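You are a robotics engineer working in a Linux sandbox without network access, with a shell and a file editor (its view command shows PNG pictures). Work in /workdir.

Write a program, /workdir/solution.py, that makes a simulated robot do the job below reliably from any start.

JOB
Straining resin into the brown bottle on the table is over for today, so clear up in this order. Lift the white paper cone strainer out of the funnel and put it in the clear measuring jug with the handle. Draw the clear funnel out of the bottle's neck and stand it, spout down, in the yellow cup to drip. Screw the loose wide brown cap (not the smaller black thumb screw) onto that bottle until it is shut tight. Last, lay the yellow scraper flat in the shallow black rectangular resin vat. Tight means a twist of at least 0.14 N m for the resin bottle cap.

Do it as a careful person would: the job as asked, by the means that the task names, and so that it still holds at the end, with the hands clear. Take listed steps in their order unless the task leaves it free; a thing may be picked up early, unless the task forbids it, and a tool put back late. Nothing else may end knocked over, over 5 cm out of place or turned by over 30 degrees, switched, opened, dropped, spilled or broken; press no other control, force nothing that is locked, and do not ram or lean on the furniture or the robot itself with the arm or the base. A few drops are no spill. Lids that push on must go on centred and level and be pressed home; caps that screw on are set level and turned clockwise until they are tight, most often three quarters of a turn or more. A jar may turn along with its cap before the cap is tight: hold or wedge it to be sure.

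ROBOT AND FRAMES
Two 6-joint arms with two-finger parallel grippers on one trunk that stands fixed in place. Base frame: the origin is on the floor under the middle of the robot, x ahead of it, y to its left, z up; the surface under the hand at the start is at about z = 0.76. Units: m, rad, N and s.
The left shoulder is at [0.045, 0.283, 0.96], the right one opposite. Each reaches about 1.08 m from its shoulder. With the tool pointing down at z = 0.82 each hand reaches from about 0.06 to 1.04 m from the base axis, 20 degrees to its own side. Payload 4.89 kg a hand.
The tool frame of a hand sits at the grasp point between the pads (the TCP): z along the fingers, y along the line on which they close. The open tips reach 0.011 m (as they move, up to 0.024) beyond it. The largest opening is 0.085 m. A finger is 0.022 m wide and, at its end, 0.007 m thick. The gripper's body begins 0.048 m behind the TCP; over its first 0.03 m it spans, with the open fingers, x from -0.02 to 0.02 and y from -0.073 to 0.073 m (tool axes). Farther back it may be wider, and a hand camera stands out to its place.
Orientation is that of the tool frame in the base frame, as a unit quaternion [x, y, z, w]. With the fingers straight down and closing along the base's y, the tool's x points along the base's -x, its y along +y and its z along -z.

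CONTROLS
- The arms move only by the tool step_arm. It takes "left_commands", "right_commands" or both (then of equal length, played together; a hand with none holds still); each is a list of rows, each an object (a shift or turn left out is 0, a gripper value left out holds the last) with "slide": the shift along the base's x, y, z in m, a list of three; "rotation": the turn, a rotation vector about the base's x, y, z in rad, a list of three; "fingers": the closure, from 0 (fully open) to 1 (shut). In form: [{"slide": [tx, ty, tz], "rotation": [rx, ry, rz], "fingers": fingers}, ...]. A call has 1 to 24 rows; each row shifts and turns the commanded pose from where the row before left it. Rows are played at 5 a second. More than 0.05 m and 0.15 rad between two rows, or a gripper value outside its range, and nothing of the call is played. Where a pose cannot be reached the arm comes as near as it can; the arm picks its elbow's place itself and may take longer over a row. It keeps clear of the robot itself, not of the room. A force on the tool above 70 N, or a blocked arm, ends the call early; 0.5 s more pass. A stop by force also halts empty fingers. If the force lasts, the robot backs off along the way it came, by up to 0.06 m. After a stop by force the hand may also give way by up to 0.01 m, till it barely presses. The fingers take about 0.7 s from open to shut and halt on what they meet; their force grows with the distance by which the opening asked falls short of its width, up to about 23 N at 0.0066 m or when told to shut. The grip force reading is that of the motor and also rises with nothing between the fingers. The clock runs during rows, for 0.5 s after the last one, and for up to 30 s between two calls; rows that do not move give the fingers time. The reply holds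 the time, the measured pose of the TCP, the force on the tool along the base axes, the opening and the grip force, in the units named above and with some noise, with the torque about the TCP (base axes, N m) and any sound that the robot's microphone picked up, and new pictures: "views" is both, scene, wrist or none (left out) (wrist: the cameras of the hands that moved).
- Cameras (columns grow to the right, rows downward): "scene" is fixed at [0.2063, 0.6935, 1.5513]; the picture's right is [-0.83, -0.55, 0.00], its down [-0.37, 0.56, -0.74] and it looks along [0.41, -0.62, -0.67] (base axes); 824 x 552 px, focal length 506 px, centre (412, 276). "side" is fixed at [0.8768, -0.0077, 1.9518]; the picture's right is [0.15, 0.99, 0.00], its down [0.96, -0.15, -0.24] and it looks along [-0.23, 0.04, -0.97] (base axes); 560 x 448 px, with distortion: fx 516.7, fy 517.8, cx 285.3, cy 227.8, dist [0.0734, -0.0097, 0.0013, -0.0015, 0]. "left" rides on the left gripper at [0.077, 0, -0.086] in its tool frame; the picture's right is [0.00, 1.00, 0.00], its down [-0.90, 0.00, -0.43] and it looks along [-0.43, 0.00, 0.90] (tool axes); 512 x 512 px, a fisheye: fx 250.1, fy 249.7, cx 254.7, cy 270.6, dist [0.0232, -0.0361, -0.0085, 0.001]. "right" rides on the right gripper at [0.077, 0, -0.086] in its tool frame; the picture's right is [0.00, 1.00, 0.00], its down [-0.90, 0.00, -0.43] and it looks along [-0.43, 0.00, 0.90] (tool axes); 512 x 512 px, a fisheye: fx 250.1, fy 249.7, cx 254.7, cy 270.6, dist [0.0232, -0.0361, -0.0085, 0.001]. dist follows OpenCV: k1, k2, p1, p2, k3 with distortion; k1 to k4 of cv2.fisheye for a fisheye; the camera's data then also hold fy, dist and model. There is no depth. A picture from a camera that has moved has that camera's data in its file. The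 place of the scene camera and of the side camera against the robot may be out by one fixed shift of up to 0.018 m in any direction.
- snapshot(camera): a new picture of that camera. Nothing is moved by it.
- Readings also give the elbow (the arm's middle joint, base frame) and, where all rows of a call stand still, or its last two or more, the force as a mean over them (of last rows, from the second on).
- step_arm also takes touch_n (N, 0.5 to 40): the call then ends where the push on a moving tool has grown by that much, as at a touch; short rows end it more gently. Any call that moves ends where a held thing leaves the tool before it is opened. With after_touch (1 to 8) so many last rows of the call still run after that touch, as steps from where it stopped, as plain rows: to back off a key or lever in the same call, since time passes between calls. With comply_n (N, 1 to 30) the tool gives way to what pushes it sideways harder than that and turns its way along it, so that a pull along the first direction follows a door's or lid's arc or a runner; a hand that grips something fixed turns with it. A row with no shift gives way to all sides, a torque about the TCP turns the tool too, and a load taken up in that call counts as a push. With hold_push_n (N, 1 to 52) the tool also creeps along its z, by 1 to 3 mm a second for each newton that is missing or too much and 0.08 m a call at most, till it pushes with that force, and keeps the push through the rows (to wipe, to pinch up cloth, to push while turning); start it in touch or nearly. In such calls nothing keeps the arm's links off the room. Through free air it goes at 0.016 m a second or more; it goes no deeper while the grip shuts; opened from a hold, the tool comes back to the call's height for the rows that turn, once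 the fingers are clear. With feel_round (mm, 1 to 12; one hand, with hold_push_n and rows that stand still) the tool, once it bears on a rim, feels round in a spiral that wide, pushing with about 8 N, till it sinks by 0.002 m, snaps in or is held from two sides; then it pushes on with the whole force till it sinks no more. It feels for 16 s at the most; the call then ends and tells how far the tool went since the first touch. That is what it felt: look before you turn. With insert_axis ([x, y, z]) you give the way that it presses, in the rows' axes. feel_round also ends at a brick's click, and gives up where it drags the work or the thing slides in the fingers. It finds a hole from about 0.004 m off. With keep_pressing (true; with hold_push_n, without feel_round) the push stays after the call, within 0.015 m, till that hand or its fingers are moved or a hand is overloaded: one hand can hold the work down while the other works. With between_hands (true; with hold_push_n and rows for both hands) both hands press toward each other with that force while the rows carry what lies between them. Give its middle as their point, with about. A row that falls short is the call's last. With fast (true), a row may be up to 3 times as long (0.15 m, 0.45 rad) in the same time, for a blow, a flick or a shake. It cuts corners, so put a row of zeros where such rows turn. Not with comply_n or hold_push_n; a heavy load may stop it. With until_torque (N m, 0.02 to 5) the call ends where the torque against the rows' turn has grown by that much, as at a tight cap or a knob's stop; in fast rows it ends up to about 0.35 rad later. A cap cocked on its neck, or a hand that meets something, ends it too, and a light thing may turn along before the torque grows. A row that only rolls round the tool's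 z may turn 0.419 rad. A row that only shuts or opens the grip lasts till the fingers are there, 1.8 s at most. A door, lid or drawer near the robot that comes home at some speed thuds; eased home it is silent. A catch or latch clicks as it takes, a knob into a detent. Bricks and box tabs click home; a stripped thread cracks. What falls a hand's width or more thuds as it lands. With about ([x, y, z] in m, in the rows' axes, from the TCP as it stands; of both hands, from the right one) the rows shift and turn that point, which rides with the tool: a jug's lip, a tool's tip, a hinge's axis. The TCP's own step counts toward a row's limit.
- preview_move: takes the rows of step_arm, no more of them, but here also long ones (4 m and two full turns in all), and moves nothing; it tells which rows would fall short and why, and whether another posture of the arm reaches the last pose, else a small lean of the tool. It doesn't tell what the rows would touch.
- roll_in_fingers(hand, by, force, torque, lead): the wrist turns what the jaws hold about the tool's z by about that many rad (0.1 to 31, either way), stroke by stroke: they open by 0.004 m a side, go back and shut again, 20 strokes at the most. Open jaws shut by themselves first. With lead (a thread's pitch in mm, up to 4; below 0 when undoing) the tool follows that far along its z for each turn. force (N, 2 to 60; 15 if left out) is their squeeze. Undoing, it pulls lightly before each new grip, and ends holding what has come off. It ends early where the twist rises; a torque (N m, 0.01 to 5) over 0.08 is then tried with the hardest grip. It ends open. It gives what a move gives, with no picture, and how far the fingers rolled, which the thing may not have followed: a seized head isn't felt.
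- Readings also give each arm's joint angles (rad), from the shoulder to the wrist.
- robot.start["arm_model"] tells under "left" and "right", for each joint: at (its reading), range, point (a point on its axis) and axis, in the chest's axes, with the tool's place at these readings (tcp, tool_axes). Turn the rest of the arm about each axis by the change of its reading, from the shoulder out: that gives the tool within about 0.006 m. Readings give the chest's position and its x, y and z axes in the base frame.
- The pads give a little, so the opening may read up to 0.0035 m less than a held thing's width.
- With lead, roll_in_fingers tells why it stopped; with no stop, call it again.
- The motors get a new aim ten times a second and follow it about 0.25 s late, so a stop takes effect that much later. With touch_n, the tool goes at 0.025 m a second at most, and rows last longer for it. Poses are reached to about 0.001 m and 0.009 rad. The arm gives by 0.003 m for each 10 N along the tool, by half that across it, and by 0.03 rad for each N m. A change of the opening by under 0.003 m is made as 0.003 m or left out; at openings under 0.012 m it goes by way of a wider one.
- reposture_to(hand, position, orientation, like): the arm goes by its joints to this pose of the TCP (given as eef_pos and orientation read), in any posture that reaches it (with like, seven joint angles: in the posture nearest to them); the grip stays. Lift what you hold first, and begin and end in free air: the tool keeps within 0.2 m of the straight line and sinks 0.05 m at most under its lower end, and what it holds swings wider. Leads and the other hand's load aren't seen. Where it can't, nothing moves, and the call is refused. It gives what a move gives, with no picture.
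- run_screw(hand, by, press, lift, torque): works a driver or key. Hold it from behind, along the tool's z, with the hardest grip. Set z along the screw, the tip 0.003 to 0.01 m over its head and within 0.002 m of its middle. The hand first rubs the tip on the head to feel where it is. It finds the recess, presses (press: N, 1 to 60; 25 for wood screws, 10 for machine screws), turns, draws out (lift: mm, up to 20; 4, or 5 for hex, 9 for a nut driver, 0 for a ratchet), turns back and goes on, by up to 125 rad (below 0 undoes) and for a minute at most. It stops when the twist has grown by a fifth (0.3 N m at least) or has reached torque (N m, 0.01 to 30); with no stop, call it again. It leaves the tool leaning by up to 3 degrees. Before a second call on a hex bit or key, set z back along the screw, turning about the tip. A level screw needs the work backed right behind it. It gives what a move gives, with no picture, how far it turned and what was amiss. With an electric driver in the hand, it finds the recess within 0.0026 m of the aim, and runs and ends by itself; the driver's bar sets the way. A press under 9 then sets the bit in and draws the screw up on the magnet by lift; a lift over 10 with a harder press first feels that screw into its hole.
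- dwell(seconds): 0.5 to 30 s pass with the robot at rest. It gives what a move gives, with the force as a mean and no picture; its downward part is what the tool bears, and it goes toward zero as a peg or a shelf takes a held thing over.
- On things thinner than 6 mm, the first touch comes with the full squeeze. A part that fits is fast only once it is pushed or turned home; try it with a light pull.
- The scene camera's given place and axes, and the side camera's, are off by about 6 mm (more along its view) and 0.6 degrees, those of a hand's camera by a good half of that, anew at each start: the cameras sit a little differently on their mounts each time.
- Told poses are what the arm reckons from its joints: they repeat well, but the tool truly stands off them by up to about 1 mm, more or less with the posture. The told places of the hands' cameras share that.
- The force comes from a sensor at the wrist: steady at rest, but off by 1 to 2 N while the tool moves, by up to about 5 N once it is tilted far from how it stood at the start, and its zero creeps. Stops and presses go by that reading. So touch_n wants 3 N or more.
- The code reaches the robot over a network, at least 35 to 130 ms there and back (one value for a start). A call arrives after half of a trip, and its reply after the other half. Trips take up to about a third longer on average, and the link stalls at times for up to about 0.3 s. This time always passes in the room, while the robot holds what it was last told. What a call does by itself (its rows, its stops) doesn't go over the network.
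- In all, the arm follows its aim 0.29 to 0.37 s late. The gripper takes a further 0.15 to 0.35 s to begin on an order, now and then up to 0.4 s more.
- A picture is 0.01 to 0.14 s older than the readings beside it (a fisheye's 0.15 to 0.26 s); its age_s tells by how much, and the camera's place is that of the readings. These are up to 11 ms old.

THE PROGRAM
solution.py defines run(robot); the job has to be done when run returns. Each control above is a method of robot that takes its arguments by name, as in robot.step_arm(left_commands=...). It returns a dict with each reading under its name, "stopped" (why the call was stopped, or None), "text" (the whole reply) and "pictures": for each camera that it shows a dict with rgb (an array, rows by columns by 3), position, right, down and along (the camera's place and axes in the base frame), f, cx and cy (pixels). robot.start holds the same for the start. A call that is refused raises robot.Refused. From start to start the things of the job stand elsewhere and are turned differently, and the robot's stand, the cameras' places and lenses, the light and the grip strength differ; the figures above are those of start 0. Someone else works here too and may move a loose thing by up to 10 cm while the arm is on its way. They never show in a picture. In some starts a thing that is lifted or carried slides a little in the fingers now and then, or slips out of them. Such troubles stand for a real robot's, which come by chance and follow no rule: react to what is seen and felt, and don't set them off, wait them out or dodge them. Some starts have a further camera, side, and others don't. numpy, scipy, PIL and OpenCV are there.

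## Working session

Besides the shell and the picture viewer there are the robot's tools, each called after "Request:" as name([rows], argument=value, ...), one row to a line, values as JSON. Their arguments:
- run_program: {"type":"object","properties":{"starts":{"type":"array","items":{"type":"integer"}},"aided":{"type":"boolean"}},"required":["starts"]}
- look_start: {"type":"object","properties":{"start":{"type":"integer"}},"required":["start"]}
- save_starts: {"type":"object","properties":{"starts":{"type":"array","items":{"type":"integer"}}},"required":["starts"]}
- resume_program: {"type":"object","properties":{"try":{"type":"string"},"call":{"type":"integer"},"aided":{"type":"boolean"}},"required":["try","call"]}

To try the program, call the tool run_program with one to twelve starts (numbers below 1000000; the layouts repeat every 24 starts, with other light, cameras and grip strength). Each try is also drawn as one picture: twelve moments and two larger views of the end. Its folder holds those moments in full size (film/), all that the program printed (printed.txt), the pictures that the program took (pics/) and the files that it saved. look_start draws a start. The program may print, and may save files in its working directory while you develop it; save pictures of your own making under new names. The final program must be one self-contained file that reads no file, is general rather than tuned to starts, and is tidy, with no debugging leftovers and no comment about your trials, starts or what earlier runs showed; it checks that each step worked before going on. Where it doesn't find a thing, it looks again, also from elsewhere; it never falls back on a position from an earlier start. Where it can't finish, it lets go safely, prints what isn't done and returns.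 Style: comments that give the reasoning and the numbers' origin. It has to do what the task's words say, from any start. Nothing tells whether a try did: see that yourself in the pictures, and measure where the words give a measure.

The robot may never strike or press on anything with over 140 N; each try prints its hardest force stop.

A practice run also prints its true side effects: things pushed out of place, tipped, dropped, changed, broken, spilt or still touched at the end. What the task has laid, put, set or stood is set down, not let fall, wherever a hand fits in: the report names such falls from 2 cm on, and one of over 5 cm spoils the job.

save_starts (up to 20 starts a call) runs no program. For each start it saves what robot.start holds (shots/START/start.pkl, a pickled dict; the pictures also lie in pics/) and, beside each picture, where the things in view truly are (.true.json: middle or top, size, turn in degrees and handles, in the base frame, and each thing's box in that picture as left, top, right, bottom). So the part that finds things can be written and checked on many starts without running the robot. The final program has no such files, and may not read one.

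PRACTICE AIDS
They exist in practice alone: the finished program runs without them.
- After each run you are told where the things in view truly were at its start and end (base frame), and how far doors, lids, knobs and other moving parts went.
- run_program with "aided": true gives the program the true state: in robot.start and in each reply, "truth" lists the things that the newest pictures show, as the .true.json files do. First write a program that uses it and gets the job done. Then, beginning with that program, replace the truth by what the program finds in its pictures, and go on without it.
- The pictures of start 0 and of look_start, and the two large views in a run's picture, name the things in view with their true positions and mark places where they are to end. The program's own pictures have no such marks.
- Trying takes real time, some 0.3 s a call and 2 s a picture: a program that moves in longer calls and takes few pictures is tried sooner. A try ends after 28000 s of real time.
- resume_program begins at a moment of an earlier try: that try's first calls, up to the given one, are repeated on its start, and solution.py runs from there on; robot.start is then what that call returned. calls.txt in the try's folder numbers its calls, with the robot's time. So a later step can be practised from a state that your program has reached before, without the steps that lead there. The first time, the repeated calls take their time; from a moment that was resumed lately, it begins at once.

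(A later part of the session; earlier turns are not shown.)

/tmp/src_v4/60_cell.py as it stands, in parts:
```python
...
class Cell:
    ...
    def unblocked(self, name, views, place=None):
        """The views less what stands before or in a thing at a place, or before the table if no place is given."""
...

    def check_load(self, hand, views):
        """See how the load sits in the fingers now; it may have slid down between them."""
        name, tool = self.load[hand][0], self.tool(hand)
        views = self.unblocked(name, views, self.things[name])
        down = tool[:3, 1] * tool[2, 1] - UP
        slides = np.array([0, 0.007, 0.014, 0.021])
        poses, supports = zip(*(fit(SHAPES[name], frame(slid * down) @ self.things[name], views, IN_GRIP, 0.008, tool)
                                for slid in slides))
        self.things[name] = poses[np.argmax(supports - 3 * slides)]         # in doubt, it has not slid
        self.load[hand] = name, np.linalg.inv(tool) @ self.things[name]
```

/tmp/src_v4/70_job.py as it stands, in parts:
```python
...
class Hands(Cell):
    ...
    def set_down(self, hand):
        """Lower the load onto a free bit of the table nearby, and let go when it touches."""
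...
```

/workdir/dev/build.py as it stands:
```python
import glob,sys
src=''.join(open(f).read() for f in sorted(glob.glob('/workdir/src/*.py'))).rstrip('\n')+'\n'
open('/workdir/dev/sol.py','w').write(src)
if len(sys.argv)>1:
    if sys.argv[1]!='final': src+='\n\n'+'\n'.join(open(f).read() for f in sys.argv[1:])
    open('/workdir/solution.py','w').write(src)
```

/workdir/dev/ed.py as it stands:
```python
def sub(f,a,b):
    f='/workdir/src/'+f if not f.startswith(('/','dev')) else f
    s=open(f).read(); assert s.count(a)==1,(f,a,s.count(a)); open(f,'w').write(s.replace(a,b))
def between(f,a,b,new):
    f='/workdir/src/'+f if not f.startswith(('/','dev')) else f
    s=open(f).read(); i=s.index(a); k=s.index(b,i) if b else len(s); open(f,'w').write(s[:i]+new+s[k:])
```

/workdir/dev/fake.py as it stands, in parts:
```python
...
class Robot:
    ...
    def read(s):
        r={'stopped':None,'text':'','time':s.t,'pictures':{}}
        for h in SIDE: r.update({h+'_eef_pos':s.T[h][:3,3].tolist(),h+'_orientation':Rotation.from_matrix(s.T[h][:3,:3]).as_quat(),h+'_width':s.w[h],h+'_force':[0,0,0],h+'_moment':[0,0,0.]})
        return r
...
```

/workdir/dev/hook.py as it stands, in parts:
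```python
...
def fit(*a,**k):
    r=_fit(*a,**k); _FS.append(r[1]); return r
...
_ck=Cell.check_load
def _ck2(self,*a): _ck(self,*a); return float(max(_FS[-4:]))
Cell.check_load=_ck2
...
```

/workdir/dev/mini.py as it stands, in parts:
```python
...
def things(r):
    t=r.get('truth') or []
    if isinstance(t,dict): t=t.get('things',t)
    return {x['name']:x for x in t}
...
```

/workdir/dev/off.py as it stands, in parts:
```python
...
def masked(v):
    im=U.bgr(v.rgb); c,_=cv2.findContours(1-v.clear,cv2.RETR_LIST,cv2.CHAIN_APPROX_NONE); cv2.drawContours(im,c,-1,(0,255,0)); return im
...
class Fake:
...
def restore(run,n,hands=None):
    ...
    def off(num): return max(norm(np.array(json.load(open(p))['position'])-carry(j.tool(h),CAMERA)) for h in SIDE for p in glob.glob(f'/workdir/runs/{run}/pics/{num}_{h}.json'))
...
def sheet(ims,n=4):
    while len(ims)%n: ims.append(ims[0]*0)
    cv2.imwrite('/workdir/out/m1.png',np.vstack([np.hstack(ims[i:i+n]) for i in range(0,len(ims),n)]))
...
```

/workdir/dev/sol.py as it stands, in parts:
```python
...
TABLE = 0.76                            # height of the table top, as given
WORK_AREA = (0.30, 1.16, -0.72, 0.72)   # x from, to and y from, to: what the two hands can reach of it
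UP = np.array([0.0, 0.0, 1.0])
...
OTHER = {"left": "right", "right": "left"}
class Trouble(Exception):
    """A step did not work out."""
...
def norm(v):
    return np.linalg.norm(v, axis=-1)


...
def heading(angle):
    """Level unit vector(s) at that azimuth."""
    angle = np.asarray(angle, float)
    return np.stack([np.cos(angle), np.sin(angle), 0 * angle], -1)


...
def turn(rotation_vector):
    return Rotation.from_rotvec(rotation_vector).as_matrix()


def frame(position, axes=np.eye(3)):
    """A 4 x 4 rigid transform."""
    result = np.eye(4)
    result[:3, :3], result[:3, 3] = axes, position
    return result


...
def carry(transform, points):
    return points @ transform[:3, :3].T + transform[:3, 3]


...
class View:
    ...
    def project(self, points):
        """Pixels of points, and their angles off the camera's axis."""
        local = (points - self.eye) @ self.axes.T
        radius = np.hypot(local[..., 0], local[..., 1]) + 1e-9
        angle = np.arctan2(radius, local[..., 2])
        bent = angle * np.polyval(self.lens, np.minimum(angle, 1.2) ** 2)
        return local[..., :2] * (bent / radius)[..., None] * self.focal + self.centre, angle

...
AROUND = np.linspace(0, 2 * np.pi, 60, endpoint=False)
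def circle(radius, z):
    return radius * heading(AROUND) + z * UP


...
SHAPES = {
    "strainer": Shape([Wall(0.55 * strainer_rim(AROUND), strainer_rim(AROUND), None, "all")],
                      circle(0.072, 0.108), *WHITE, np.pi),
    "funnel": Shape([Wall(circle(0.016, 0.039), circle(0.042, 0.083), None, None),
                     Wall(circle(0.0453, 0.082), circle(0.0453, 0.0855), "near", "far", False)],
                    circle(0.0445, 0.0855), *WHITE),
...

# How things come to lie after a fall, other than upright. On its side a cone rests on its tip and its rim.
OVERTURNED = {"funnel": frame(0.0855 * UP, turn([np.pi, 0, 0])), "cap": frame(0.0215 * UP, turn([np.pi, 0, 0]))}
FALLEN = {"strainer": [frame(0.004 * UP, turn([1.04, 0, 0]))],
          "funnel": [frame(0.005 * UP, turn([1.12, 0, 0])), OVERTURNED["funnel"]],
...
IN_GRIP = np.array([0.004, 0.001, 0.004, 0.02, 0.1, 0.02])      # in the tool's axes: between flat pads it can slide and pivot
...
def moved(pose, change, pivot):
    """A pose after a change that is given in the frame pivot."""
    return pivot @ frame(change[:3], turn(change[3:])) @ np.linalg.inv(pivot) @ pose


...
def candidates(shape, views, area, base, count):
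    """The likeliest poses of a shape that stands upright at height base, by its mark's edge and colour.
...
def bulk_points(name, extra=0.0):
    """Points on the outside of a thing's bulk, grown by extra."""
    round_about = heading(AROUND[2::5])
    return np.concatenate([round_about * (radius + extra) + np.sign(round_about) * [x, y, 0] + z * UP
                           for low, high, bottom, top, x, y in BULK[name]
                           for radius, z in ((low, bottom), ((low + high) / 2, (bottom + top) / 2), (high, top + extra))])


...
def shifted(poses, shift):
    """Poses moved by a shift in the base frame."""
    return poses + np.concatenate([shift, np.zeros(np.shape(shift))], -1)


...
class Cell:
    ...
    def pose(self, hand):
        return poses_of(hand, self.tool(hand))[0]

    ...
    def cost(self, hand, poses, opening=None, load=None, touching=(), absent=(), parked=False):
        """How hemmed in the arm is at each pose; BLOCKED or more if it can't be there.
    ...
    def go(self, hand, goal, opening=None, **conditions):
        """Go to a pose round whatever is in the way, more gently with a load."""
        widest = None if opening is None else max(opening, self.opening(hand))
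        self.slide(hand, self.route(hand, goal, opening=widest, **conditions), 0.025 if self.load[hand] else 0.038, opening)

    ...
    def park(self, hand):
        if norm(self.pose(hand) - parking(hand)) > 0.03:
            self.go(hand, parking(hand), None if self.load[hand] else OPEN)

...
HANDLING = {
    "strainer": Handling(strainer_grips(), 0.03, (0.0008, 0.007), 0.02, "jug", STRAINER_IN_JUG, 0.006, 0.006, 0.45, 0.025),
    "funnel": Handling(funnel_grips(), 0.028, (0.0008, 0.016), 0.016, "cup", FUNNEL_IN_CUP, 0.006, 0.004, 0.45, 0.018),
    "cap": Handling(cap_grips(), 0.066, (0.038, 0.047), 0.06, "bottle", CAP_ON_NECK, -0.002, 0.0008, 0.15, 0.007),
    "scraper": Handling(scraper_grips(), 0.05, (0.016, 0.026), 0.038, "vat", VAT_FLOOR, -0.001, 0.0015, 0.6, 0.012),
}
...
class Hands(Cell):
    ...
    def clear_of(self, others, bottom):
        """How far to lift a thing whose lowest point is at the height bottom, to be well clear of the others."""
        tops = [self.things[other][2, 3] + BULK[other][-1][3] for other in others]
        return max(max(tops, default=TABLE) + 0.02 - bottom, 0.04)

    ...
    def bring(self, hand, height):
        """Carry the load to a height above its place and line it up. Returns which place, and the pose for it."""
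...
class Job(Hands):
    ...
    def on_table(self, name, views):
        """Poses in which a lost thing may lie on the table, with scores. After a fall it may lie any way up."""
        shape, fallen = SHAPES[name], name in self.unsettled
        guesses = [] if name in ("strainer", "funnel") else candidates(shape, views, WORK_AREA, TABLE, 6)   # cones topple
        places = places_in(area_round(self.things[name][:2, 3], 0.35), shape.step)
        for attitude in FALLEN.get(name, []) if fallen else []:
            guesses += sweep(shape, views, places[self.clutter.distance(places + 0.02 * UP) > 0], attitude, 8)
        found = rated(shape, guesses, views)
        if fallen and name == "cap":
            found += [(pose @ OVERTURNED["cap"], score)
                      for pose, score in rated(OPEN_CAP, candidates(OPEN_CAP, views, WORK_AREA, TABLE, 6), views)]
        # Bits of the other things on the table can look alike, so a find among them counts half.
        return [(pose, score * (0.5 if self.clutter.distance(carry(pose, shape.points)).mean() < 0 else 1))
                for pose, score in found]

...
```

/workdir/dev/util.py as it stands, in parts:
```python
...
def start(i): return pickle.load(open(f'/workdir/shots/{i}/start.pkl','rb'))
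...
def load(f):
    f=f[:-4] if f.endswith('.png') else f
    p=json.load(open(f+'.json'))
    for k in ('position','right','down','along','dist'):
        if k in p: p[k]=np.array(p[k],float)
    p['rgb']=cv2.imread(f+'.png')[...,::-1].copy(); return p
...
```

View /workdir/out/m1.png

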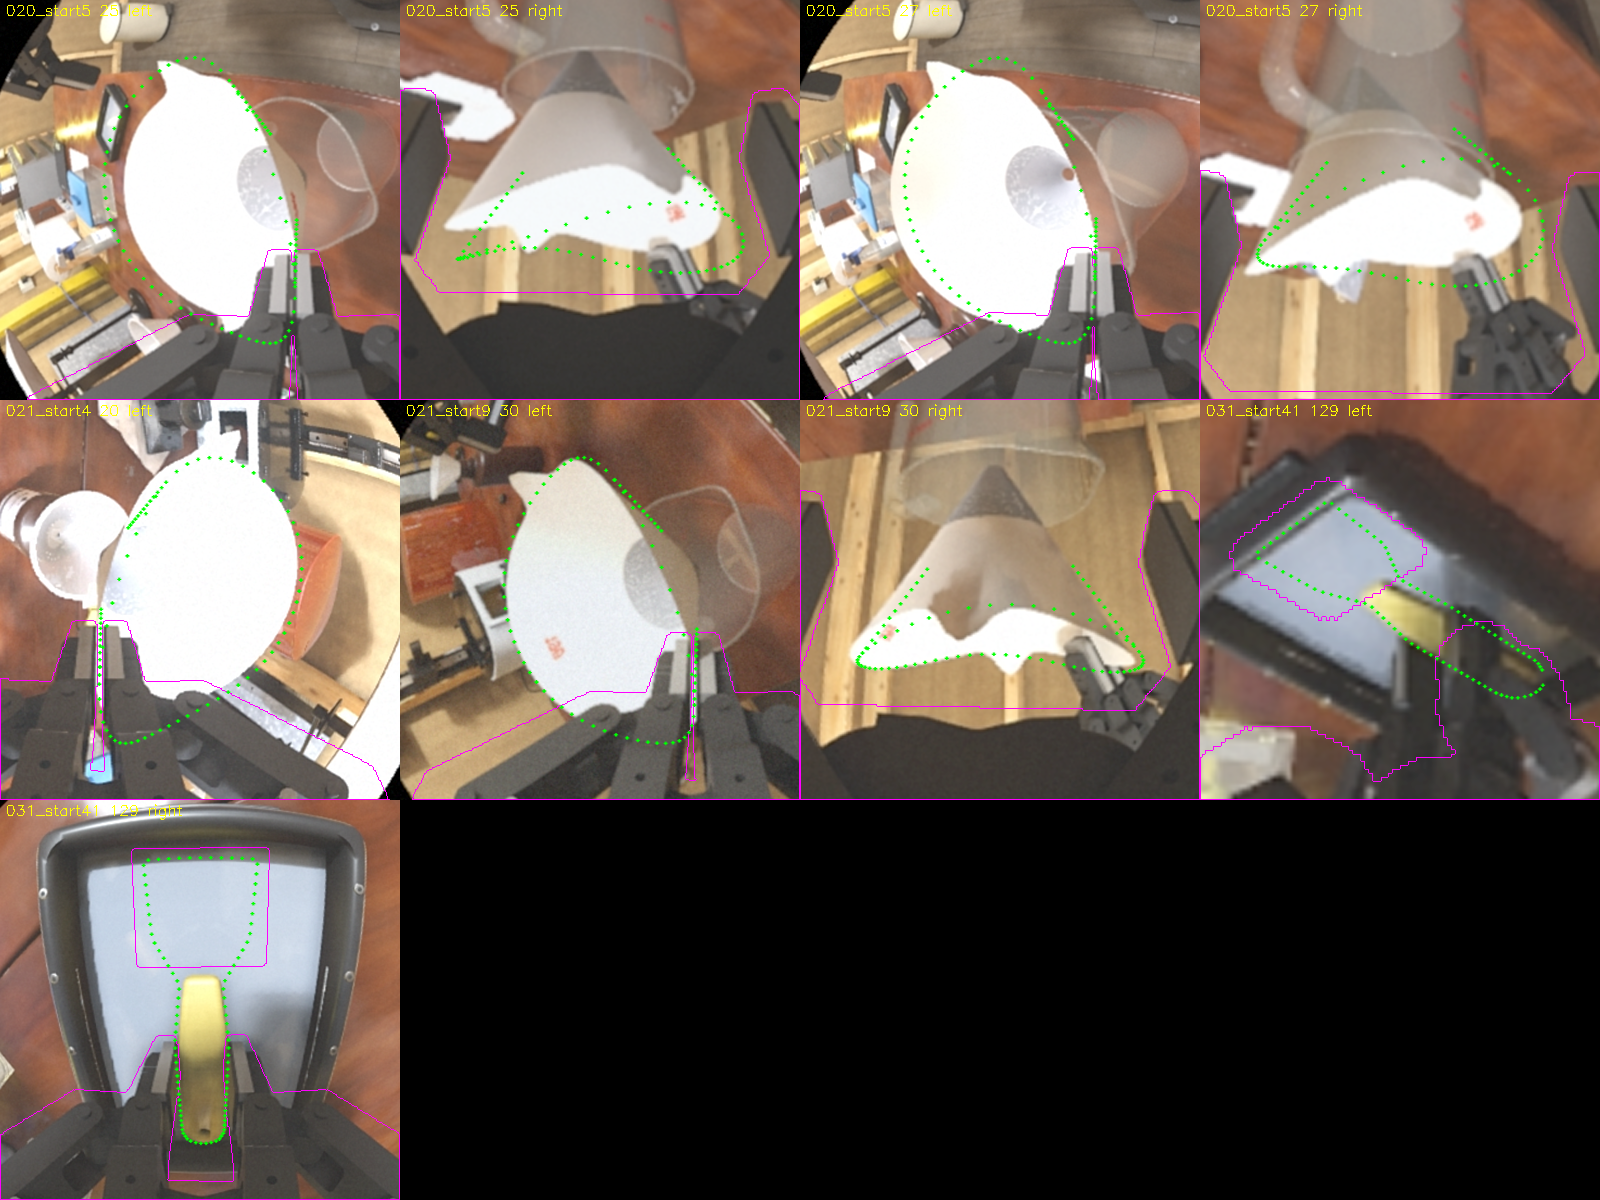

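```bash
cd /workdir && cat > /tmp/e.py <<'E'
exec(open('/workdir/dev/ed.py').read())
between('60_cell.py','    def check_load(',None,'''    def check_load(self, hand, views):
        """See how the load sits in the fingers now; between the flat pads it may have slid or pivoted."""
        name, tool = self.load[hand][0], self.tool(hand)
        views = self.unblocked(name, views, self.things[name])
        slides = np.r_[[np.zeros(3)], 0.008 * heading(AROUND[::10]), 0.016 * heading(AROUND[::5])]
        changes = np.array([(x, 0, z, 0, 0, 0) for x, z, _ in slides] + [(0, 0, 0, 0, pivot, 0) for pivot in (-0.17, 0.17)])
        poses, supports = zip(*(fit(SHAPES[name], moved(self.things[name], change, tool), views, IN_GRIP, 0.008, tool)
                                for change in changes))
        doubt = 0.04 * changes.any(1) + 3 * norm(changes[:, :3])        # in doubt, it has not moved
        self.things[name] = poses[np.argmax(supports - doubt)]
        self.load[hand] = name, np.linalg.inv(tool) @ self.things[name]


''')
sub('dev/hook.py','float(max(_FS[-4:]))','float(max(_FS[-21:]))')
E
python /tmp/e.py; python dev/lg.py -a 031_start43 | sed -n '/#9[5-9]/,/#108/p' | cut -c1-170 | head; cat > /tmp/t.py <<'E'
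exec(open('/workdir/dev/off.py').read())
ims=[]
for run,n in (('031_start43',101),('031_start37',98)):
    j,V=restore(run,n); v=V[0]; im=masked(j.unblocked('scraper',[v],j.things['scraper'])[0]); 
    for p in v.project(carry(j.things['scraper'],SHAPES['scraper'].points))[0]: cv2.circle(im,tuple(p.round().astype(int)),1,(255,255,0))
    ims.append(im)
sheet(ims,2)
E
python /tmp/t.py
```

```text
   #96 t274 close_bottle () -> None  cpu 3.4
   #96 t274 plan_pick (scraper) -> (right .)
   #99 t284 spot (scraper) -> 0.960 scraper [0.596, 0.133, 0.76] tilt 0 yaw 163 | err [0, 1, 0] tilt 0 yaw 163.0
      sup [0.18 0.48] scraper [0.596, 0.133, 0.76] tilt 0 yaw 163 | err [-90, 29, 0] tilt 0 yaw 162.0 [(0.48, 0.24), (0.48, 0.23)]
   #101 spot (scraper (.)) RAISED Trouble('the scraper is not where it was')
   #101 grip (right scraper . 0.050) RAISED Trouble('the scraper is not where it was')
   #101 move (scraper) RAISED Trouble('the scraper is not where it was')
   #108 t308 search (scraper 0.450) -> True NOTE scraper [0.687, 0.102, 0.76] tilt 0 yaw 162 | err [1, -2, 0] tilt 0 yaw 162.0 [(0.82, 0.83), (0.55, 0.22)] cpu 3.1
```

View /workdir/out/m1.png

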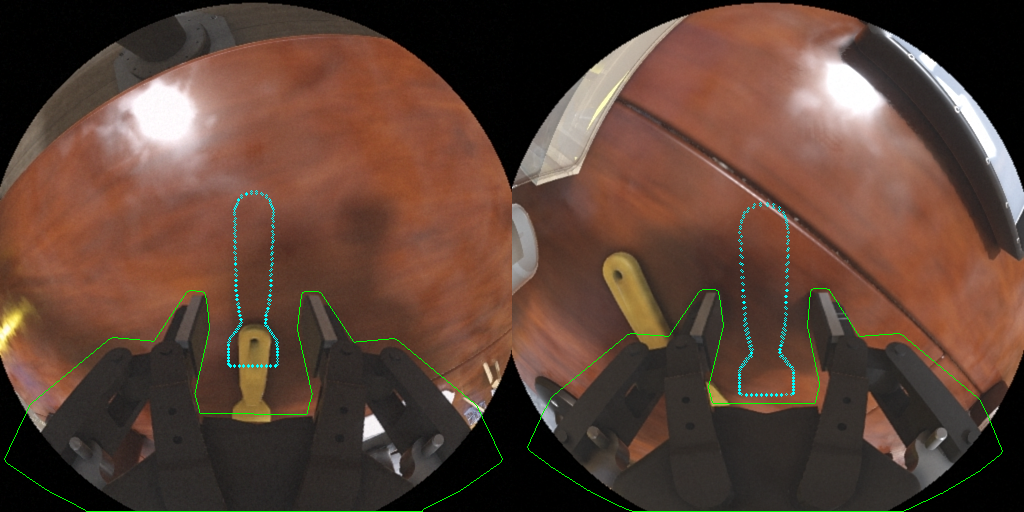

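```bash
cd /workdir && python - <<'E'
import pickle
for s in range(24,37):
    st=pickle.load(open(f'shots/{s}/start.pkl','rb')); print(s,['strainer','funnel','cap','scraper'][int(round(st['left_eef_pos'][0]*1e4))%4],end='; ')
E
cat > /tmp/x.py <<'E'
ATTEMPTS=2
_put=Job.put
def _p(self,hand):
    if self.load[hand][0]==['strainer','funnel','cap','scraper'][int(round(self.robot.start['left_eef_pos'][0]*1e4))%4]:
        self.bring(hand,self.clear_of([HANDLING[self.load[hand][0]].into],HANDLING[self.load[hand][0]].rest)); raise Trouble('forced')
    return _put(self,hand)
Job.put=_p
E
python dev/build.py dev/hook.py /tmp/x.py
```

```text
24 scraper; 25 scraper; 26 cap; 27 scraper; 28 strainer; 29 scraper; 30 funnel; 31 cap; 32 funnel; 33 strainer; 34 scraper; 35 cap; 36 cap; 
```

Request:
run_program(starts=[24,26,28,30], aided=true)

```text
start 24: the program ran to its end; ended at 364 s after 131 calls; force stops 0; side effects: none; picture: runs/032_start24/film.png
truly, at the start (base frame, m): paint strainer middle [0.846, 0.03, 0.98], turned -44.0 degrees; measuring jug middle [0.587, 0.436, 0.832], turned 121.0 degrees; funnel middle [0.849, 0.027, 0.934], turned -44.0 degrees; plastic beaker top [0.521, -0.29, 0.764], turned -41.0 degrees; grey resin bottle middle [0.846, 0.03, 0.844], turned -85.0 degrees; plastic scraper middle [0.627, 0.021, 0.765], turned -130.0 degrees; vat top [0.688, -0.312, 0.764], turned 106.0 degrees
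truly, at the end (base frame, m): paint strainer middle [0.594, 0.424, 0.889], turned -39.0 degrees; measuring jug middle [0.587, 0.436, 0.832], turned 121.0 degrees; funnel middle [0.524, -0.291, 0.835], turned -38.0 degrees; plastic beaker top [0.521, -0.29, 0.764], turned -41.0 degrees; grey resin bottle middle [0.848, 0.032, 0.844], turned -89.0 degrees; plastic scraper middle [0.568, -0.516, 0.765], turned 105.0 degrees; vat top [0.688, -0.312, 0.764], turned 106.0 degrees; plastic cup middle [0.521, -0.29, 0.81], turned -41.0 degrees; wash tub lid middle [0.765, -0.512, 0.852], turned -90.0 degrees
truly, parts that move: spray trigger turns from 0 (shut) to 26 (open) degrees: -0 at the start, -0 to -0 on the way, -0 at the end; easel back leg turns from 0 (shut) to 34 (open) degrees: -0 at the start, -0 to -0 on the way, -0 at the end; printer carriage slides from -88 (shut) to 55 (open) mm: -0 at the start, -0 to -0 on the way, -0 at the end; right vat clamp turns from 0 (shut) to 90 (open) degrees: 0 at the start, 0 to 0 on the way, 0 at the end; left vat clamp turns from 0 (shut) to 90 (open) degrees: 0 at the start, 0 to 0 on the way, 0 at the end; printer print button slides from 0 (shut) to 2 (open) mm: -0 at the start, -0 to -0 on the way, -0 at the end; printer clean button slides from 0 (shut) to 2 (open) mm: -0 at the start, -0 to -0 on the way, -0 at the end; printer home button slides from 0 (shut) to 2 (open) mm: -0 at the start, -0 to -0 on the way, -0 at the end
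Not done, because forced: lay the scraper in the vat; take the hands away

start 26: the program ran to its end; ended at 208 s after 88 calls; force stops 0; side effects: none; picture: runs/032_start26/film.png
truly, at the start (base frame, m): paint strainer middle [0.655, 0.124, 0.98], turned -81.0 degrees; measuring jug middle [0.455, 0.243, 0.832], turned -96.0 degrees; funnel middle [0.656, 0.12, 0.934], turned -81.0 degrees; plastic beaker top [0.624, -0.033, 0.764], turned 77.0 degrees; grey resin bottle middle [0.655, 0.124, 0.844], turned -123.0 degrees; plastic scraper middle [0.725, -0.166, 0.765], turned -177.0 degrees; vat top [0.555, -0.23, 0.764], turned -75.0 degrees; printed plaque middle [0.803, 0.441, 0.844], turned -121.0 degrees
truly, at the end (base frame, m): paint strainer middle [0.459, 0.258, 0.89], turned -67.0 degrees; measuring jug middle [0.455, 0.243, 0.832], turned -96.0 degrees; funnel middle [0.625, -0.038, 0.835], turned -73.0 degrees; plastic beaker top [0.624, -0.033, 0.764], turned 77.0 degrees; grey resin bottle middle [0.655, 0.124, 0.844], turned -123.0 degrees; plastic scraper middle [0.725, -0.166, 0.765], turned -177.0 degrees; vat top [0.555, -0.23, 0.764], turned -75.0 degrees; wash tub lid middle [0.715, -0.512, 0.852], turned -90.0 degrees; spray trigger middle [0.821, -0.466, 0.924], turned to -0.0 degrees (shut 0.0, open 26.0); resin vat middle [0.555, -0.23, 0.773], turned -75.0 degrees
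truly, parts that move: spray trigger turns from 0 (shut) to 26 (open) degrees: -0 at the start, -0 to -0 on the way, -0 at the end; easel back leg turns from 0 (shut) to 34 (open) degrees: -0 at the start, -0 to -0 on the way, -0 at the end; lamp swing arm turns from 0 (shut) to 80 (open) degrees: 0 at the start, 0 to 0 on the way, 0 at the end; left table drawer slides from 0 (shut) to 330 (open) mm: 0 at the start, 0 to 0 on the way, 0 at the end; printer print button slides from 0 (shut) to 2 (open) mm: -0 at the start, -0 to -0 on the way, -0 at the end; printer clean button slides from 0 (shut) to 2 (open) mm: -0 at the start, -0 to -0 on the way, -0 at the end; middle table drawer slides from 0 (shut) to 330 (open) mm: 0 at the start, 0 to 0 on the way, 0 at the end; printer power switch slides from 0 (shut) to 9 (open) mm: -0 at the start, -0 to -0 on the way, -0 at the end
Not done, because forced: screw the cap onto the bottle; lay the scraper in the vat; take the hands away

start 28: the program ran to its end; ended at 135 s after 41 calls; force stops 0; side effects: strainer on the floor; strainer was dropped, not set down; picture: runs/032_start28/film.png
truly, at the start (base frame, m): paint strainer middle [0.728, 0.108, 0.98], turned -89.0 degrees; measuring jug middle [0.627, 0.401, 0.832], turned -82.0 degrees; funnel middle [0.728, 0.104, 0.934], turned -89.0 degrees; plastic beaker top [0.534, -0.043, 0.764], turned -36.0 degrees; grey resin bottle middle [0.728, 0.108, 0.844], turned -130.0 degrees; plastic scraper middle [0.855, -0.093, 0.765], turned -103.0 degrees; vat top [0.727, -0.281, 0.764], turned -1.0 degrees; plastic cup middle [0.534, -0.043, 0.81], turned -36.0 degrees
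truly, at the end (base frame, m): paint strainer middle [0.55, 0.771, 0.034], turned 91.0 degrees; measuring jug middle [0.627, 0.401, 0.832], turned -82.0 degrees; funnel middle [0.727, 0.104, 0.933], turned -101.0 degrees; plastic beaker top [0.534, -0.043, 0.764], turned -36.0 degrees; grey resin bottle middle [0.728, 0.108, 0.844], turned -130.0 degrees; plastic scraper middle [0.855, -0.093, 0.765], turned -103.0 degrees; vat top [0.727, -0.281, 0.764], turned -1.0 degrees
truly, parts that move: spray trigger turns from 0 (shut) to 26 (open) degrees: -0 at the start, -0 to -0 on the way, -0 at the end; left table drawer slides from 0 (shut) to 330 (open) mm: 0 at the start, 0 to 0 on the way, 0 at the end; middle table drawer slides from 0 (shut) to 330 (open) mm: 0 at the start, 0 to 0 on the way, 0 at the end; easel back leg turns from 0 (shut) to 34 (open) degrees: -0 at the start, -0 to -0 on the way, -0 at the end
Not done, because forced: put the strainer in the jug; stand the funnel in the cup; screw the cap onto the bottle; lay the scraper in the vat; take the hands away

start 30: the program ran to its end; ended at 164 s after 59 calls; force stops 0; side effects: none; picture: runs/032_start30/film.png
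truly, at the start (base frame, m): paint strainer middle [0.896, 0.055, 0.98], turned -154.0 degrees; measuring jug middle [0.68, 0.134, 0.832], turned 165.0 degrees; funnel middle [0.892, 0.053, 0.934], turned -154.0 degrees; plastic beaker top [0.564, -0.018, 0.764], turned -52.0 degrees; grey resin bottle middle [0.896, 0.055, 0.844], turned 164.0 degrees; plastic scraper middle [0.945, -0.206, 0.765], turned -156.0 degrees; vat top [0.654, -0.296, 0.764], turned 145.0 degrees; plastic cup middle [0.564, -0.018, 0.81], turned -52.0 degrees; resin vat middle [0.654, -0.296, 0.773], turned 145.0 degrees
truly, at the end (base frame, m): paint strainer middle [0.693, 0.13, 0.891], turned -159.0 degrees; measuring jug middle [0.68, 0.134, 0.832], turned 165.0 degrees; funnel middle [0.21, -0.06, 0.089], turned -3.0 degrees; plastic beaker top [0.564, -0.018, 0.764], turned -52.0 degrees; grey resin bottle middle [0.896, 0.055, 0.844], turned 165.0 degrees; plastic scraper middle [0.945, -0.206, 0.765], turned -156.0 degrees; vat top [0.654, -0.296, 0.764], turned 145.0 degrees
truly, parts that move: spray trigger turns from 0 (shut) to 26 (open) degrees: -0 at the start, -0 to -0 on the way, -0 at the end; printer carriage slides from -88 (shut) to 55 (open) mm: -0 at the start, -0 to -0 on the way, -0 at the end; right vat clamp turns from 0 (shut) to 90 (open) degrees: 0 at the start, 0 to 0 on the way, 0 at the end; left vat clamp turns from 0 (shut) to 90 (open) degrees: 0 at the start, 0 to 0 on the way, 0 at the end; printer clean button slides from 0 (shut) to 2 (open) mm: -0 at the start, -0 to -0 on the way, -0 at the end; printer print button slides from 0 (shut) to 2 (open) mm: -0 at the start, -0 to -0 on the way, -0 at the end; printer power switch slides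 from 0 (shut) to 9 (open) mm: -0 at the start, -0 to -0 on the way, -0 at the end; printer home button slides from 0 (shut) to 2 (open) mm: -0 at the start, -0 to -0 on the way, -0 at the end
Not done, because forced: stand the funnel in the cup; screw the cap onto the bottle; lay the scraper in the vat; take the hands away
```

```bash
cd /workdir && cat > /tmp/e.py <<'E'
exec(open('/workdir/dev/ed.py').read())
between('70_job.py','    def set_down(','        self.go(hand, shifted(goal, 0.04 * UP))','''    def set_down(self, hand):
        """Lower the load onto a free spot between the containers, which is surely table, and let go as it touches."""
        name = self.load[hand][0]
        points = carry(self.things[name], bulk_points(name))
        corners = np.array([self.things[how.into][:3, 3] for how in HANDLING.values()])
        spots = self.random.dirichlet(np.ones(len(corners)), 300) @ corners
        poses = shifted(self.pose(hand), spots - [*points.mean(0)[:2], points[:, 2].min()])
        costs = self.cost(hand, poses, touching=("table",), parked=True) + 5 * norm(spots - corners.mean(0))
        goal = poses[np.argmin(costs + self.cost(hand, shifted(poses, 0.04 * UP), parked=True))]
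        self.park(OTHER[hand])
''')
E
python /tmp/e.py; python dev/build.py dev/hook.py /tmp/x.py
```

```text
(no output)
```

Request:
run_program(starts=[28,30,32,33], aided=true)

```text
start 28: the program ran to its end; ended at 140 s after 42 calls; force stops 0; side effects: none; picture: runs/033_start28/film.png
truly, at the start (base frame, m): paint strainer middle [0.728, 0.108, 0.98], turned -89.0 degrees; measuring jug middle [0.627, 0.401, 0.832], turned -82.0 degrees; funnel middle [0.728, 0.104, 0.934], turned -89.0 degrees; plastic beaker top [0.534, -0.043, 0.764], turned -36.0 degrees; grey resin bottle middle [0.728, 0.108, 0.844], turned -130.0 degrees; plastic scraper middle [0.855, -0.093, 0.765], turned -103.0 degrees; vat top [0.727, -0.281, 0.764], turned -1.0 degrees; plastic cup middle [0.534, -0.043, 0.81], turned -36.0 degrees
truly, at the end (base frame, m): paint strainer middle [0.698, -0.051, 0.821], turned -60.0 degrees; measuring jug middle [0.627, 0.401, 0.832], turned -82.0 degrees; funnel middle [0.729, 0.103, 0.935], turned -87.0 degrees; plastic beaker top [0.534, -0.043, 0.764], turned -36.0 degrees; grey resin bottle middle [0.728, 0.108, 0.844], turned -130.0 degrees; plastic scraper middle [0.855, -0.093, 0.765], turned -103.0 degrees; vat top [0.727, -0.281, 0.764], turned -1.0 degrees
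truly, parts that move: spray trigger turns from 0 (shut) to 26 (open) degrees: -0 at the start, -0 to -0 on the way, -0 at the end; left table drawer slides from 0 (shut) to 330 (open) mm: 0 at the start, 0 to 0 on the way, 0 at the end; middle table drawer slides from 0 (shut) to 330 (open) mm: 0 at the start, 0 to 0 on the way, 0 at the end; easel back leg turns from 0 (shut) to 34 (open) degrees: -0 at the start, -0 to -0 on the way, -0 at the end
Not done, because forced: put the strainer in the jug; stand the funnel in the cup; screw the cap onto the bottle; lay the scraper in the vat; take the hands away

start 30: the program ran to its end; ended at 165 s after 60 calls; force stops 0; side effects: none; picture: runs/033_start30/film.png
truly, at the start (base frame, m): paint strainer middle [0.896, 0.055, 0.98], turned -154.0 degrees; measuring jug middle [0.68, 0.134, 0.832], turned 165.0 degrees; funnel middle [0.892, 0.053, 0.934], turned -154.0 degrees; plastic beaker top [0.564, -0.018, 0.764], turned -52.0 degrees; grey resin bottle middle [0.896, 0.055, 0.844], turned 164.0 degrees; plastic scraper middle [0.945, -0.206, 0.765], turned -156.0 degrees; vat top [0.654, -0.296, 0.764], turned 145.0 degrees; plastic cup middle [0.564, -0.018, 0.81], turned -52.0 degrees; resin vat middle [0.654, -0.296, 0.773], turned 145.0 degrees
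truly, at the end (base frame, m): paint strainer middle [0.694, 0.129, 0.891], turned -162.0 degrees; measuring jug middle [0.68, 0.134, 0.832], turned 165.0 degrees; funnel middle [0.663, -0.131, 0.803], turned -124.0 degrees; plastic beaker top [0.563, -0.017, 0.764], turned -52.0 degrees; grey resin bottle middle [0.896, 0.055, 0.844], turned 165.0 degrees; plastic scraper middle [0.945, -0.206, 0.765], turned -156.0 degrees; vat top [0.654, -0.296, 0.764], turned 145.0 degrees
truly, parts that move: spray trigger turns from 0 (shut) to 26 (open) degrees: -0 at the start, -0 to -0 on the way, -0 at the end; printer carriage slides from -88 (shut) to 55 (open) mm: -0 at the start, -0 to -0 on the way, -0 at the end; right vat clamp turns from 0 (shut) to 90 (open) degrees: 0 at the start, 0 to 0 on the way, 0 at the end; left vat clamp turns from 0 (shut) to 90 (open) degrees: 0 at the start, 0 to 0 on the way, 0 at the end; printer clean button slides from 0 (shut) to 2 (open) mm: -0 at the start, -0 to -0 on the way, -0 at the end; printer print button slides from 0 (shut) to 2 (open) mm: -0 at the start, -0 to -0 on the way, -0 at the end; printer power switch slides from 0 (shut) to 9 (open) mm: -0 at the start, -0 to -0 on the way, -0 at the end; printer home button slides from 0 (shut) to 2 (open) mm: -0 at the start, -0 to -0 on the way, -0 at the end
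Not done, because forced: stand the funnel in the cup; screw the cap onto the bottle; lay the scraper in the vat; take the hands away

start 32: the program ran to its end; ended at 165 s after 61 calls; force stops 0; side effects: none; picture: runs/033_start32/film.png
truly, at the start (base frame, m): paint strainer middle [0.686, 0.105, 0.98], turned -75.0 degrees; measuring jug middle [0.604, 0.593, 0.832], turned -157.0 degrees; funnel middle [0.687, 0.101, 0.934], turned -75.0 degrees; grey resin bottle middle [0.686, 0.105, 0.844], turned -117.0 degrees; plastic scraper middle [0.754, -0.074, 0.765], turned -51.0 degrees; vat top [0.858, -0.261, 0.764], turned -70.0 degrees; plastic cup middle [0.553, 0.109, 0.81], turned -98.0 degrees
truly, at the end (base frame, m): paint strainer middle [0.621, 0.6, 0.891], turned -63.0 degrees; measuring jug middle [0.604, 0.594, 0.832], turned -158.0 degrees; funnel middle [0.67, 0.282, 0.803], turned -73.0 degrees; plastic beaker top [0.553, 0.109, 0.764], turned -98.0 degrees; grey resin bottle middle [0.686, 0.105, 0.844], turned -117.0 degrees; plastic scraper middle [0.754, -0.074, 0.765], turned -51.0 degrees; vat top [0.858, -0.261, 0.764], turned -70.0 degrees; wash tub lid middle [0.765, -0.462, 0.852], turned -90.0 degrees
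truly, parts that move: spray trigger turns from 0 (shut) to 26 (open) degrees: -0 at the start, -0 to -0 on the way, -0 at the end; easel back leg turns from 0 (shut) to 34 (open) degrees: -0 at the start, -0 to -0 on the way, -0 at the end; printer power switch slides from 0 (shut) to 9 (open) mm: -0 at the start, -0 to -0 on the way, -0 at the end; printer print button slides from 0 (shut) to 2 (open) mm: -0 at the start, -0 to -0 on the way, -0 at the end; printer clean button slides from 0 (shut) to 2 (open) mm: -0 at the start, -0 to -0 on the way, -0 at the end; left table drawer slides from 0 (shut) to 330 (open) mm: 0 at the start, 0 to 0 on the way, 0 at the end; middle table drawer slides from 0 (shut) to 330 (open) mm: 0 at the start, 0 to 0 on the way, 0 at the end; printer up button slides from 0 (shut) to 2 (open) mm: -0 at the start, -0 to -0 on the way, -0 at the end
Not done, because forced: stand the funnel in the cup; screw the cap onto the bottle; lay the scraper in the vat; take the hands away

start 33: the program ran to its end; ended at 142 s after 45 calls; force stops 0; side effects: none; picture: runs/033_start33/film.png
truly, at the start (base frame, m): paint strainer middle [0.73, 0.052, 0.98], turned 82.0 degrees; measuring jug middle [0.499, 0.46, 0.832], turned 22.0 degrees; funnel middle [0.731, 0.056, 0.934], turned 82.0 degrees; plastic beaker top [0.532, -0.323, 0.764], turned 22.0 degrees; grey resin bottle middle [0.73, 0.052, 0.844], turned 41.0 degrees; plastic scraper middle [0.541, 0.02, 0.765], turned 128.0 degrees; vat top [0.76, -0.208, 0.764], turned 9.0 degrees
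truly, at the end (base frame, m): paint strainer middle [0.562, 0.108, 0.821], turned -16.0 degrees; measuring jug middle [0.499, 0.46, 0.832], turned 22.0 degrees; funnel middle [0.73, 0.056, 0.934], turned 88.0 degrees; plastic beaker top [0.532, -0.323, 0.764], turned 22.0 degrees; grey resin bottle middle [0.73, 0.052, 0.844], turned 41.0 degrees; plastic scraper middle [0.541, 0.02, 0.765], turned 128.0 degrees; vat top [0.76, -0.208, 0.764], turned 9.0 degrees; plastic cup middle [0.532, -0.323, 0.81], turned 22.0 degrees; wash tub lid middle [0.715, -0.512, 0.852], turned -90.0 degrees; spray trigger middle [0.821, -0.466, 0.924], turned to -0.0 degrees (shut 0.0, open 26.0)
truly, parts that move: spray trigger turns from 0 (shut) to 26 (open) degrees: -0 at the start, -0 to -0 on the way, -0 at the end; easel back leg turns from 0 (shut) to 34 (open) degrees: -0 at the start, -0 to -0 on the way, -0 at the end; lamp swing arm turns from 0 (shut) to 80 (open) degrees: 0 at the start, 0 to 0 on the way, 0 at the end; right vat clamp turns from 0 (shut) to 90 (open) degrees: 0 at the start, 0 to 0 on the way, 0 at the end; printer clean button slides from 0 (shut) to 2 (open) mm: -0 at the start, -0 to -0 on the way, -0 at the end; printer power switch slides from 0 (shut) to 9 (open) mm: -0 at the start, -0 to -0 on the way, -0 at the end; left vat clamp turns from 0 (shut) to 90 (open) degrees: 0 at the start, 0 to 0 on the way, 0 at the end; middle table drawer slides from 0 (shut) to 330 (open) mm: 0 at the start, 0 to 0 on the way, 0 at the end
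Not done, because forced: put the strainer in the jug; stand the funnel in the cup; screw the cap onto the bottle; lay the scraper in the vat; take the hands away
```

```bash
cd /workdir && python - <<'E'
import cv2,glob,numpy as np
ims=[cv2.imread(sorted(glob.glob(f'runs/033_start{s}/film/*'))[-1]) for s in (28,30,32,33)]
ims=[cv2.resize(i,(700,469)) for i in ims]
cv2.imwrite('out/m1.png',np.vstack([np.hstack(ims[:2]),np.hstack(ims[2:])]))
E
```

```text
(no output)
```

View /workdir/out/m1.png

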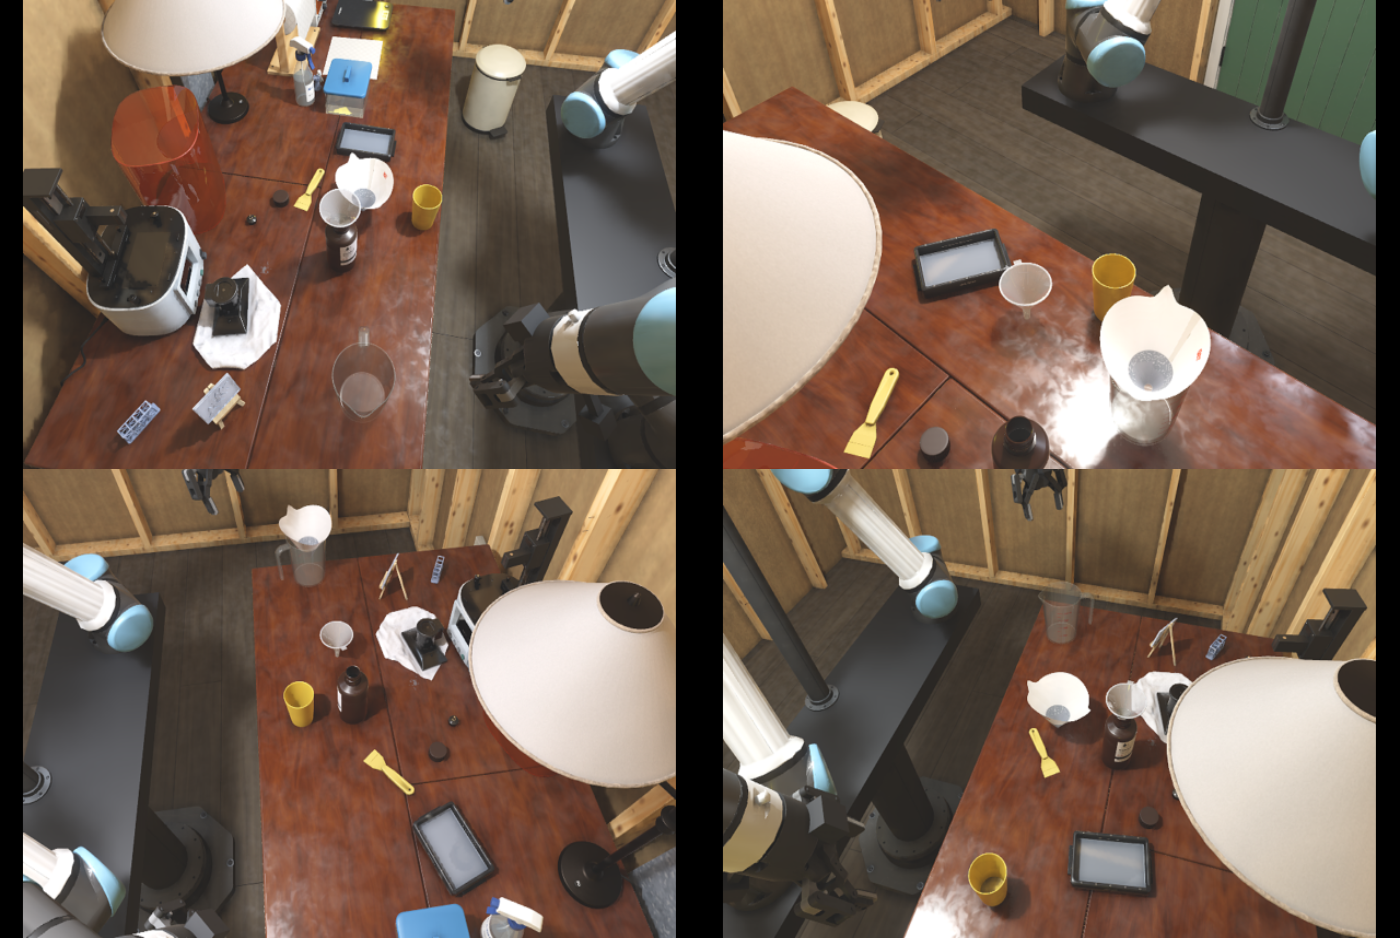

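```bash
cd /workdir && cat > /tmp/e.py <<'E'
exec(open('/workdir/dev/ed.py').read())
sub('80_steps.py','''        guesses = [] if name in ("strainer", "funnel") else candidates(shape, views, WORK_AREA, TABLE, 6)   # cones topple
''','''        guesses = candidates(shape, views, WORK_AREA, TABLE, 6)
''')
sub('30_shapes.py','''# How things come to lie after a fall, other than upright. On its side a cone rests on its tip and its rim.''','''# How things may lie after a fall, where they show no level mark. On its side a cone rests on its tip and its rim.''')
sub('30_shapes.py','''FALLEN = {"strainer": [frame(0.004 * UP, turn([1.04, 0, 0]))],''','''FALLEN = {"strainer": [frame(0.004 * UP, turn([1.04, 0, 0])), np.eye(4)],''')
E
python /tmp/e.py; python dev/build.py; awk 'length>120{print FILENAME":"FNR": "length": "$0}' src/*.py | cut -c1-175; python -m pyflakes dev/sol.py 2>&1 | head; python - <<'E'
import re,ast
s=open('/workdir/dev/sol.py').read(); t=ast.parse(s)
names=[n.name for n in ast.walk(t) if isinstance(n,(ast.FunctionDef,ast.ClassDef))]+[x.id for n in t.body if isinstance(n,ast.Assign) for tt in n.targets for x in ast.walk(tt) if isinstance(x,ast.Name)]
print('once:',[n for n in set(names) if len(re.findall(r'\b'+n+r'\b',s))<2])
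print('nodoc:',[n.name for n in ast.walk(t) if isinstance(n,(ast.FunctionDef,ast.ClassDef)) and not ast.get_docstring(n) and n.name!='__init__'])
E
```

```text
src/30_shapes.py:128: 126: IN_GRIP = np.array([0.004, 0.001, 0.004, 0.02, 0.1, 0.02])      # in the tool's axes: between flat pads it can slide and pivot
src/30_shapes.py:274: 121:     return np.clip(np.repeat(near, 2) + np.array([-reach, reach] * 2), *np.repeat(np.reshape(WORK_AREA, (2, 2)).T, 2, 1))
src/40_room.py:73: 122:                            for radius, z in ((low, bottom), ((low + high) / 2, (bottom + top) / 2), (high, top + extra))])
src/50_arm.py:107: 121:                                 link(arm.wrist - 0.018 * tools[:, :3, 2], arm.wrist + 0.05 * tools[:, :3, 2], 3, 0.044)])
src/60_cell.py:62: 122:         return frame(self.reading[f"{hand}_eef_pos"], Rotation.from_quat(self.reading[f"{hand}_orientation"]).as_matrix())
src/60_cell.py:73: 122:         return Body(hand, self.pose(hand) if poses is None else poses, self.opening(hand) if opening is None else opening,
src/60_cell.py:163: 124:         self.slide(hand, self.route(hand, goal, opening=widest, **conditions), 0.025 if self.load[hand] else 0.038, opening)
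src/60_cell.py:184: 127:             view = View(self.reading["pictures"][hand], self.tool(hand), self.opening(hand), self.mount[hand], self.gain[hand])
src/60_cell.py:197: 124:         others = {other: pose for other, pose in self.things.items() if other in opaque and other not in {name, *self.lost}}
src/60_cell.py:206: 121:             before = [body for other, body in bodies.items() if other in inside or norm(body.mean(0) - view.eye) < limit]
src/60_cell.py:249: 124:         changes = np.array([(x, 0, z, 0, 0, 0) for x, z, _ in slides] + [(0, 0, 0, 0, pivot, 0) for pivot in (-0.17, 0.17)])
src/70_job.py:32: 123:     return tool_frame(np.array([*place, height]) - 0.015 * np.sin(lean) * heading(yaw), pointing, heading(yaw + np.pi / 2))
src/70_job.py:41: 123:         grips += [(tool_frame(0.042 * out + 0.086 * UP - 0.006 * pointing, pointing, way * out), 3.0 * (abs(out[0]) > 0.7))
src/70_job.py:50: 122:     return [(end @ from_above((0, 0), yaw, lean, 0.043, max(0.007 - 0.01 * abs(lean), 0.0015)), max(4 * lean, -16 * lean))
src/70_job.py:80: 123:     "strainer": Handling(strainer_grips(), 0.03, (0.0008, 0.007), 0.02, "jug", STRAINER_IN_JUG, 0.006, 0.006, 0.45, 0.025),
src/70_job.py:264: 122:         costs = self.cost(hand, poses, OPEN, parked=True) + crowding(gap(self.body(hand, poses, OPEN).all, others) - 0.02)
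src/80_steps.py:51: 122:                 pose, score = find(name, self.unblocked(name, views), STRAINER_IN_FUNNEL if name == "strainer" else TABLE)
src/80_steps.py:152: 124:         return seated > min(1.2 * max(hanging), 0.54)       # a seated one gives 0.6 or more in a level view, else under 0.5
src/80_steps.py:155: 124:         """Wet paper clings. Lift it only so far that the funnel's spout stays in the neck, till the funnel is back down."""
src/80_steps.py:178: 128:         shifts = np.array([np.zeros(3)] + [far * way for far in (0.04, 0.08, 0.12, 0.16, 0.21) for way in heading(AROUND[::3])])
src/80_steps.py:180: 128:         costs = self.cost(other, np.r_[screwing, shifted(screwing, 0.04 * UP)].reshape(-1, 6), 0.06, absent=absent, parked=True)
src/80_steps.py:184: 124:         way_in = self.cost(hand, np.r_[grips, backed(grips, 0.035), backed(grips, HOVER)], OPEN, absent=absent, parked=True)
src/80_steps.py:191: 123:             costs = self.cost(hand, paths.reshape(-1, 6), 0.075, ("bottle", np.linalg.inv(grip)), ("table",), absent, True)
python3.13: No module named pyflakes
once: []
nodoc: ['norm', 'unit', 'wrap', 'azimuth', 'turn', 'standing', 'carry', 'tilt_of', 'circle', 'rectangle', 'area_round', 'places_in', 'leaning', 'tool_of', 'finger_spheres', 'mirrored', 'tool_frame', 'Hands', 'Job', 'run', 'place', 'cell', 'refine', 'edges', 'likeness', 'distance', 'tool', 'pose', 'opening', 'rows', 'set_fingers', 'park', 'views_in_reading', 'in_vat', 'holder', 'holds', 'close_on', 'lift', 'lift_clear', 'draw_back', 'let_go', 'misfit', 'link', 'on_tool', 'best_of']
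```

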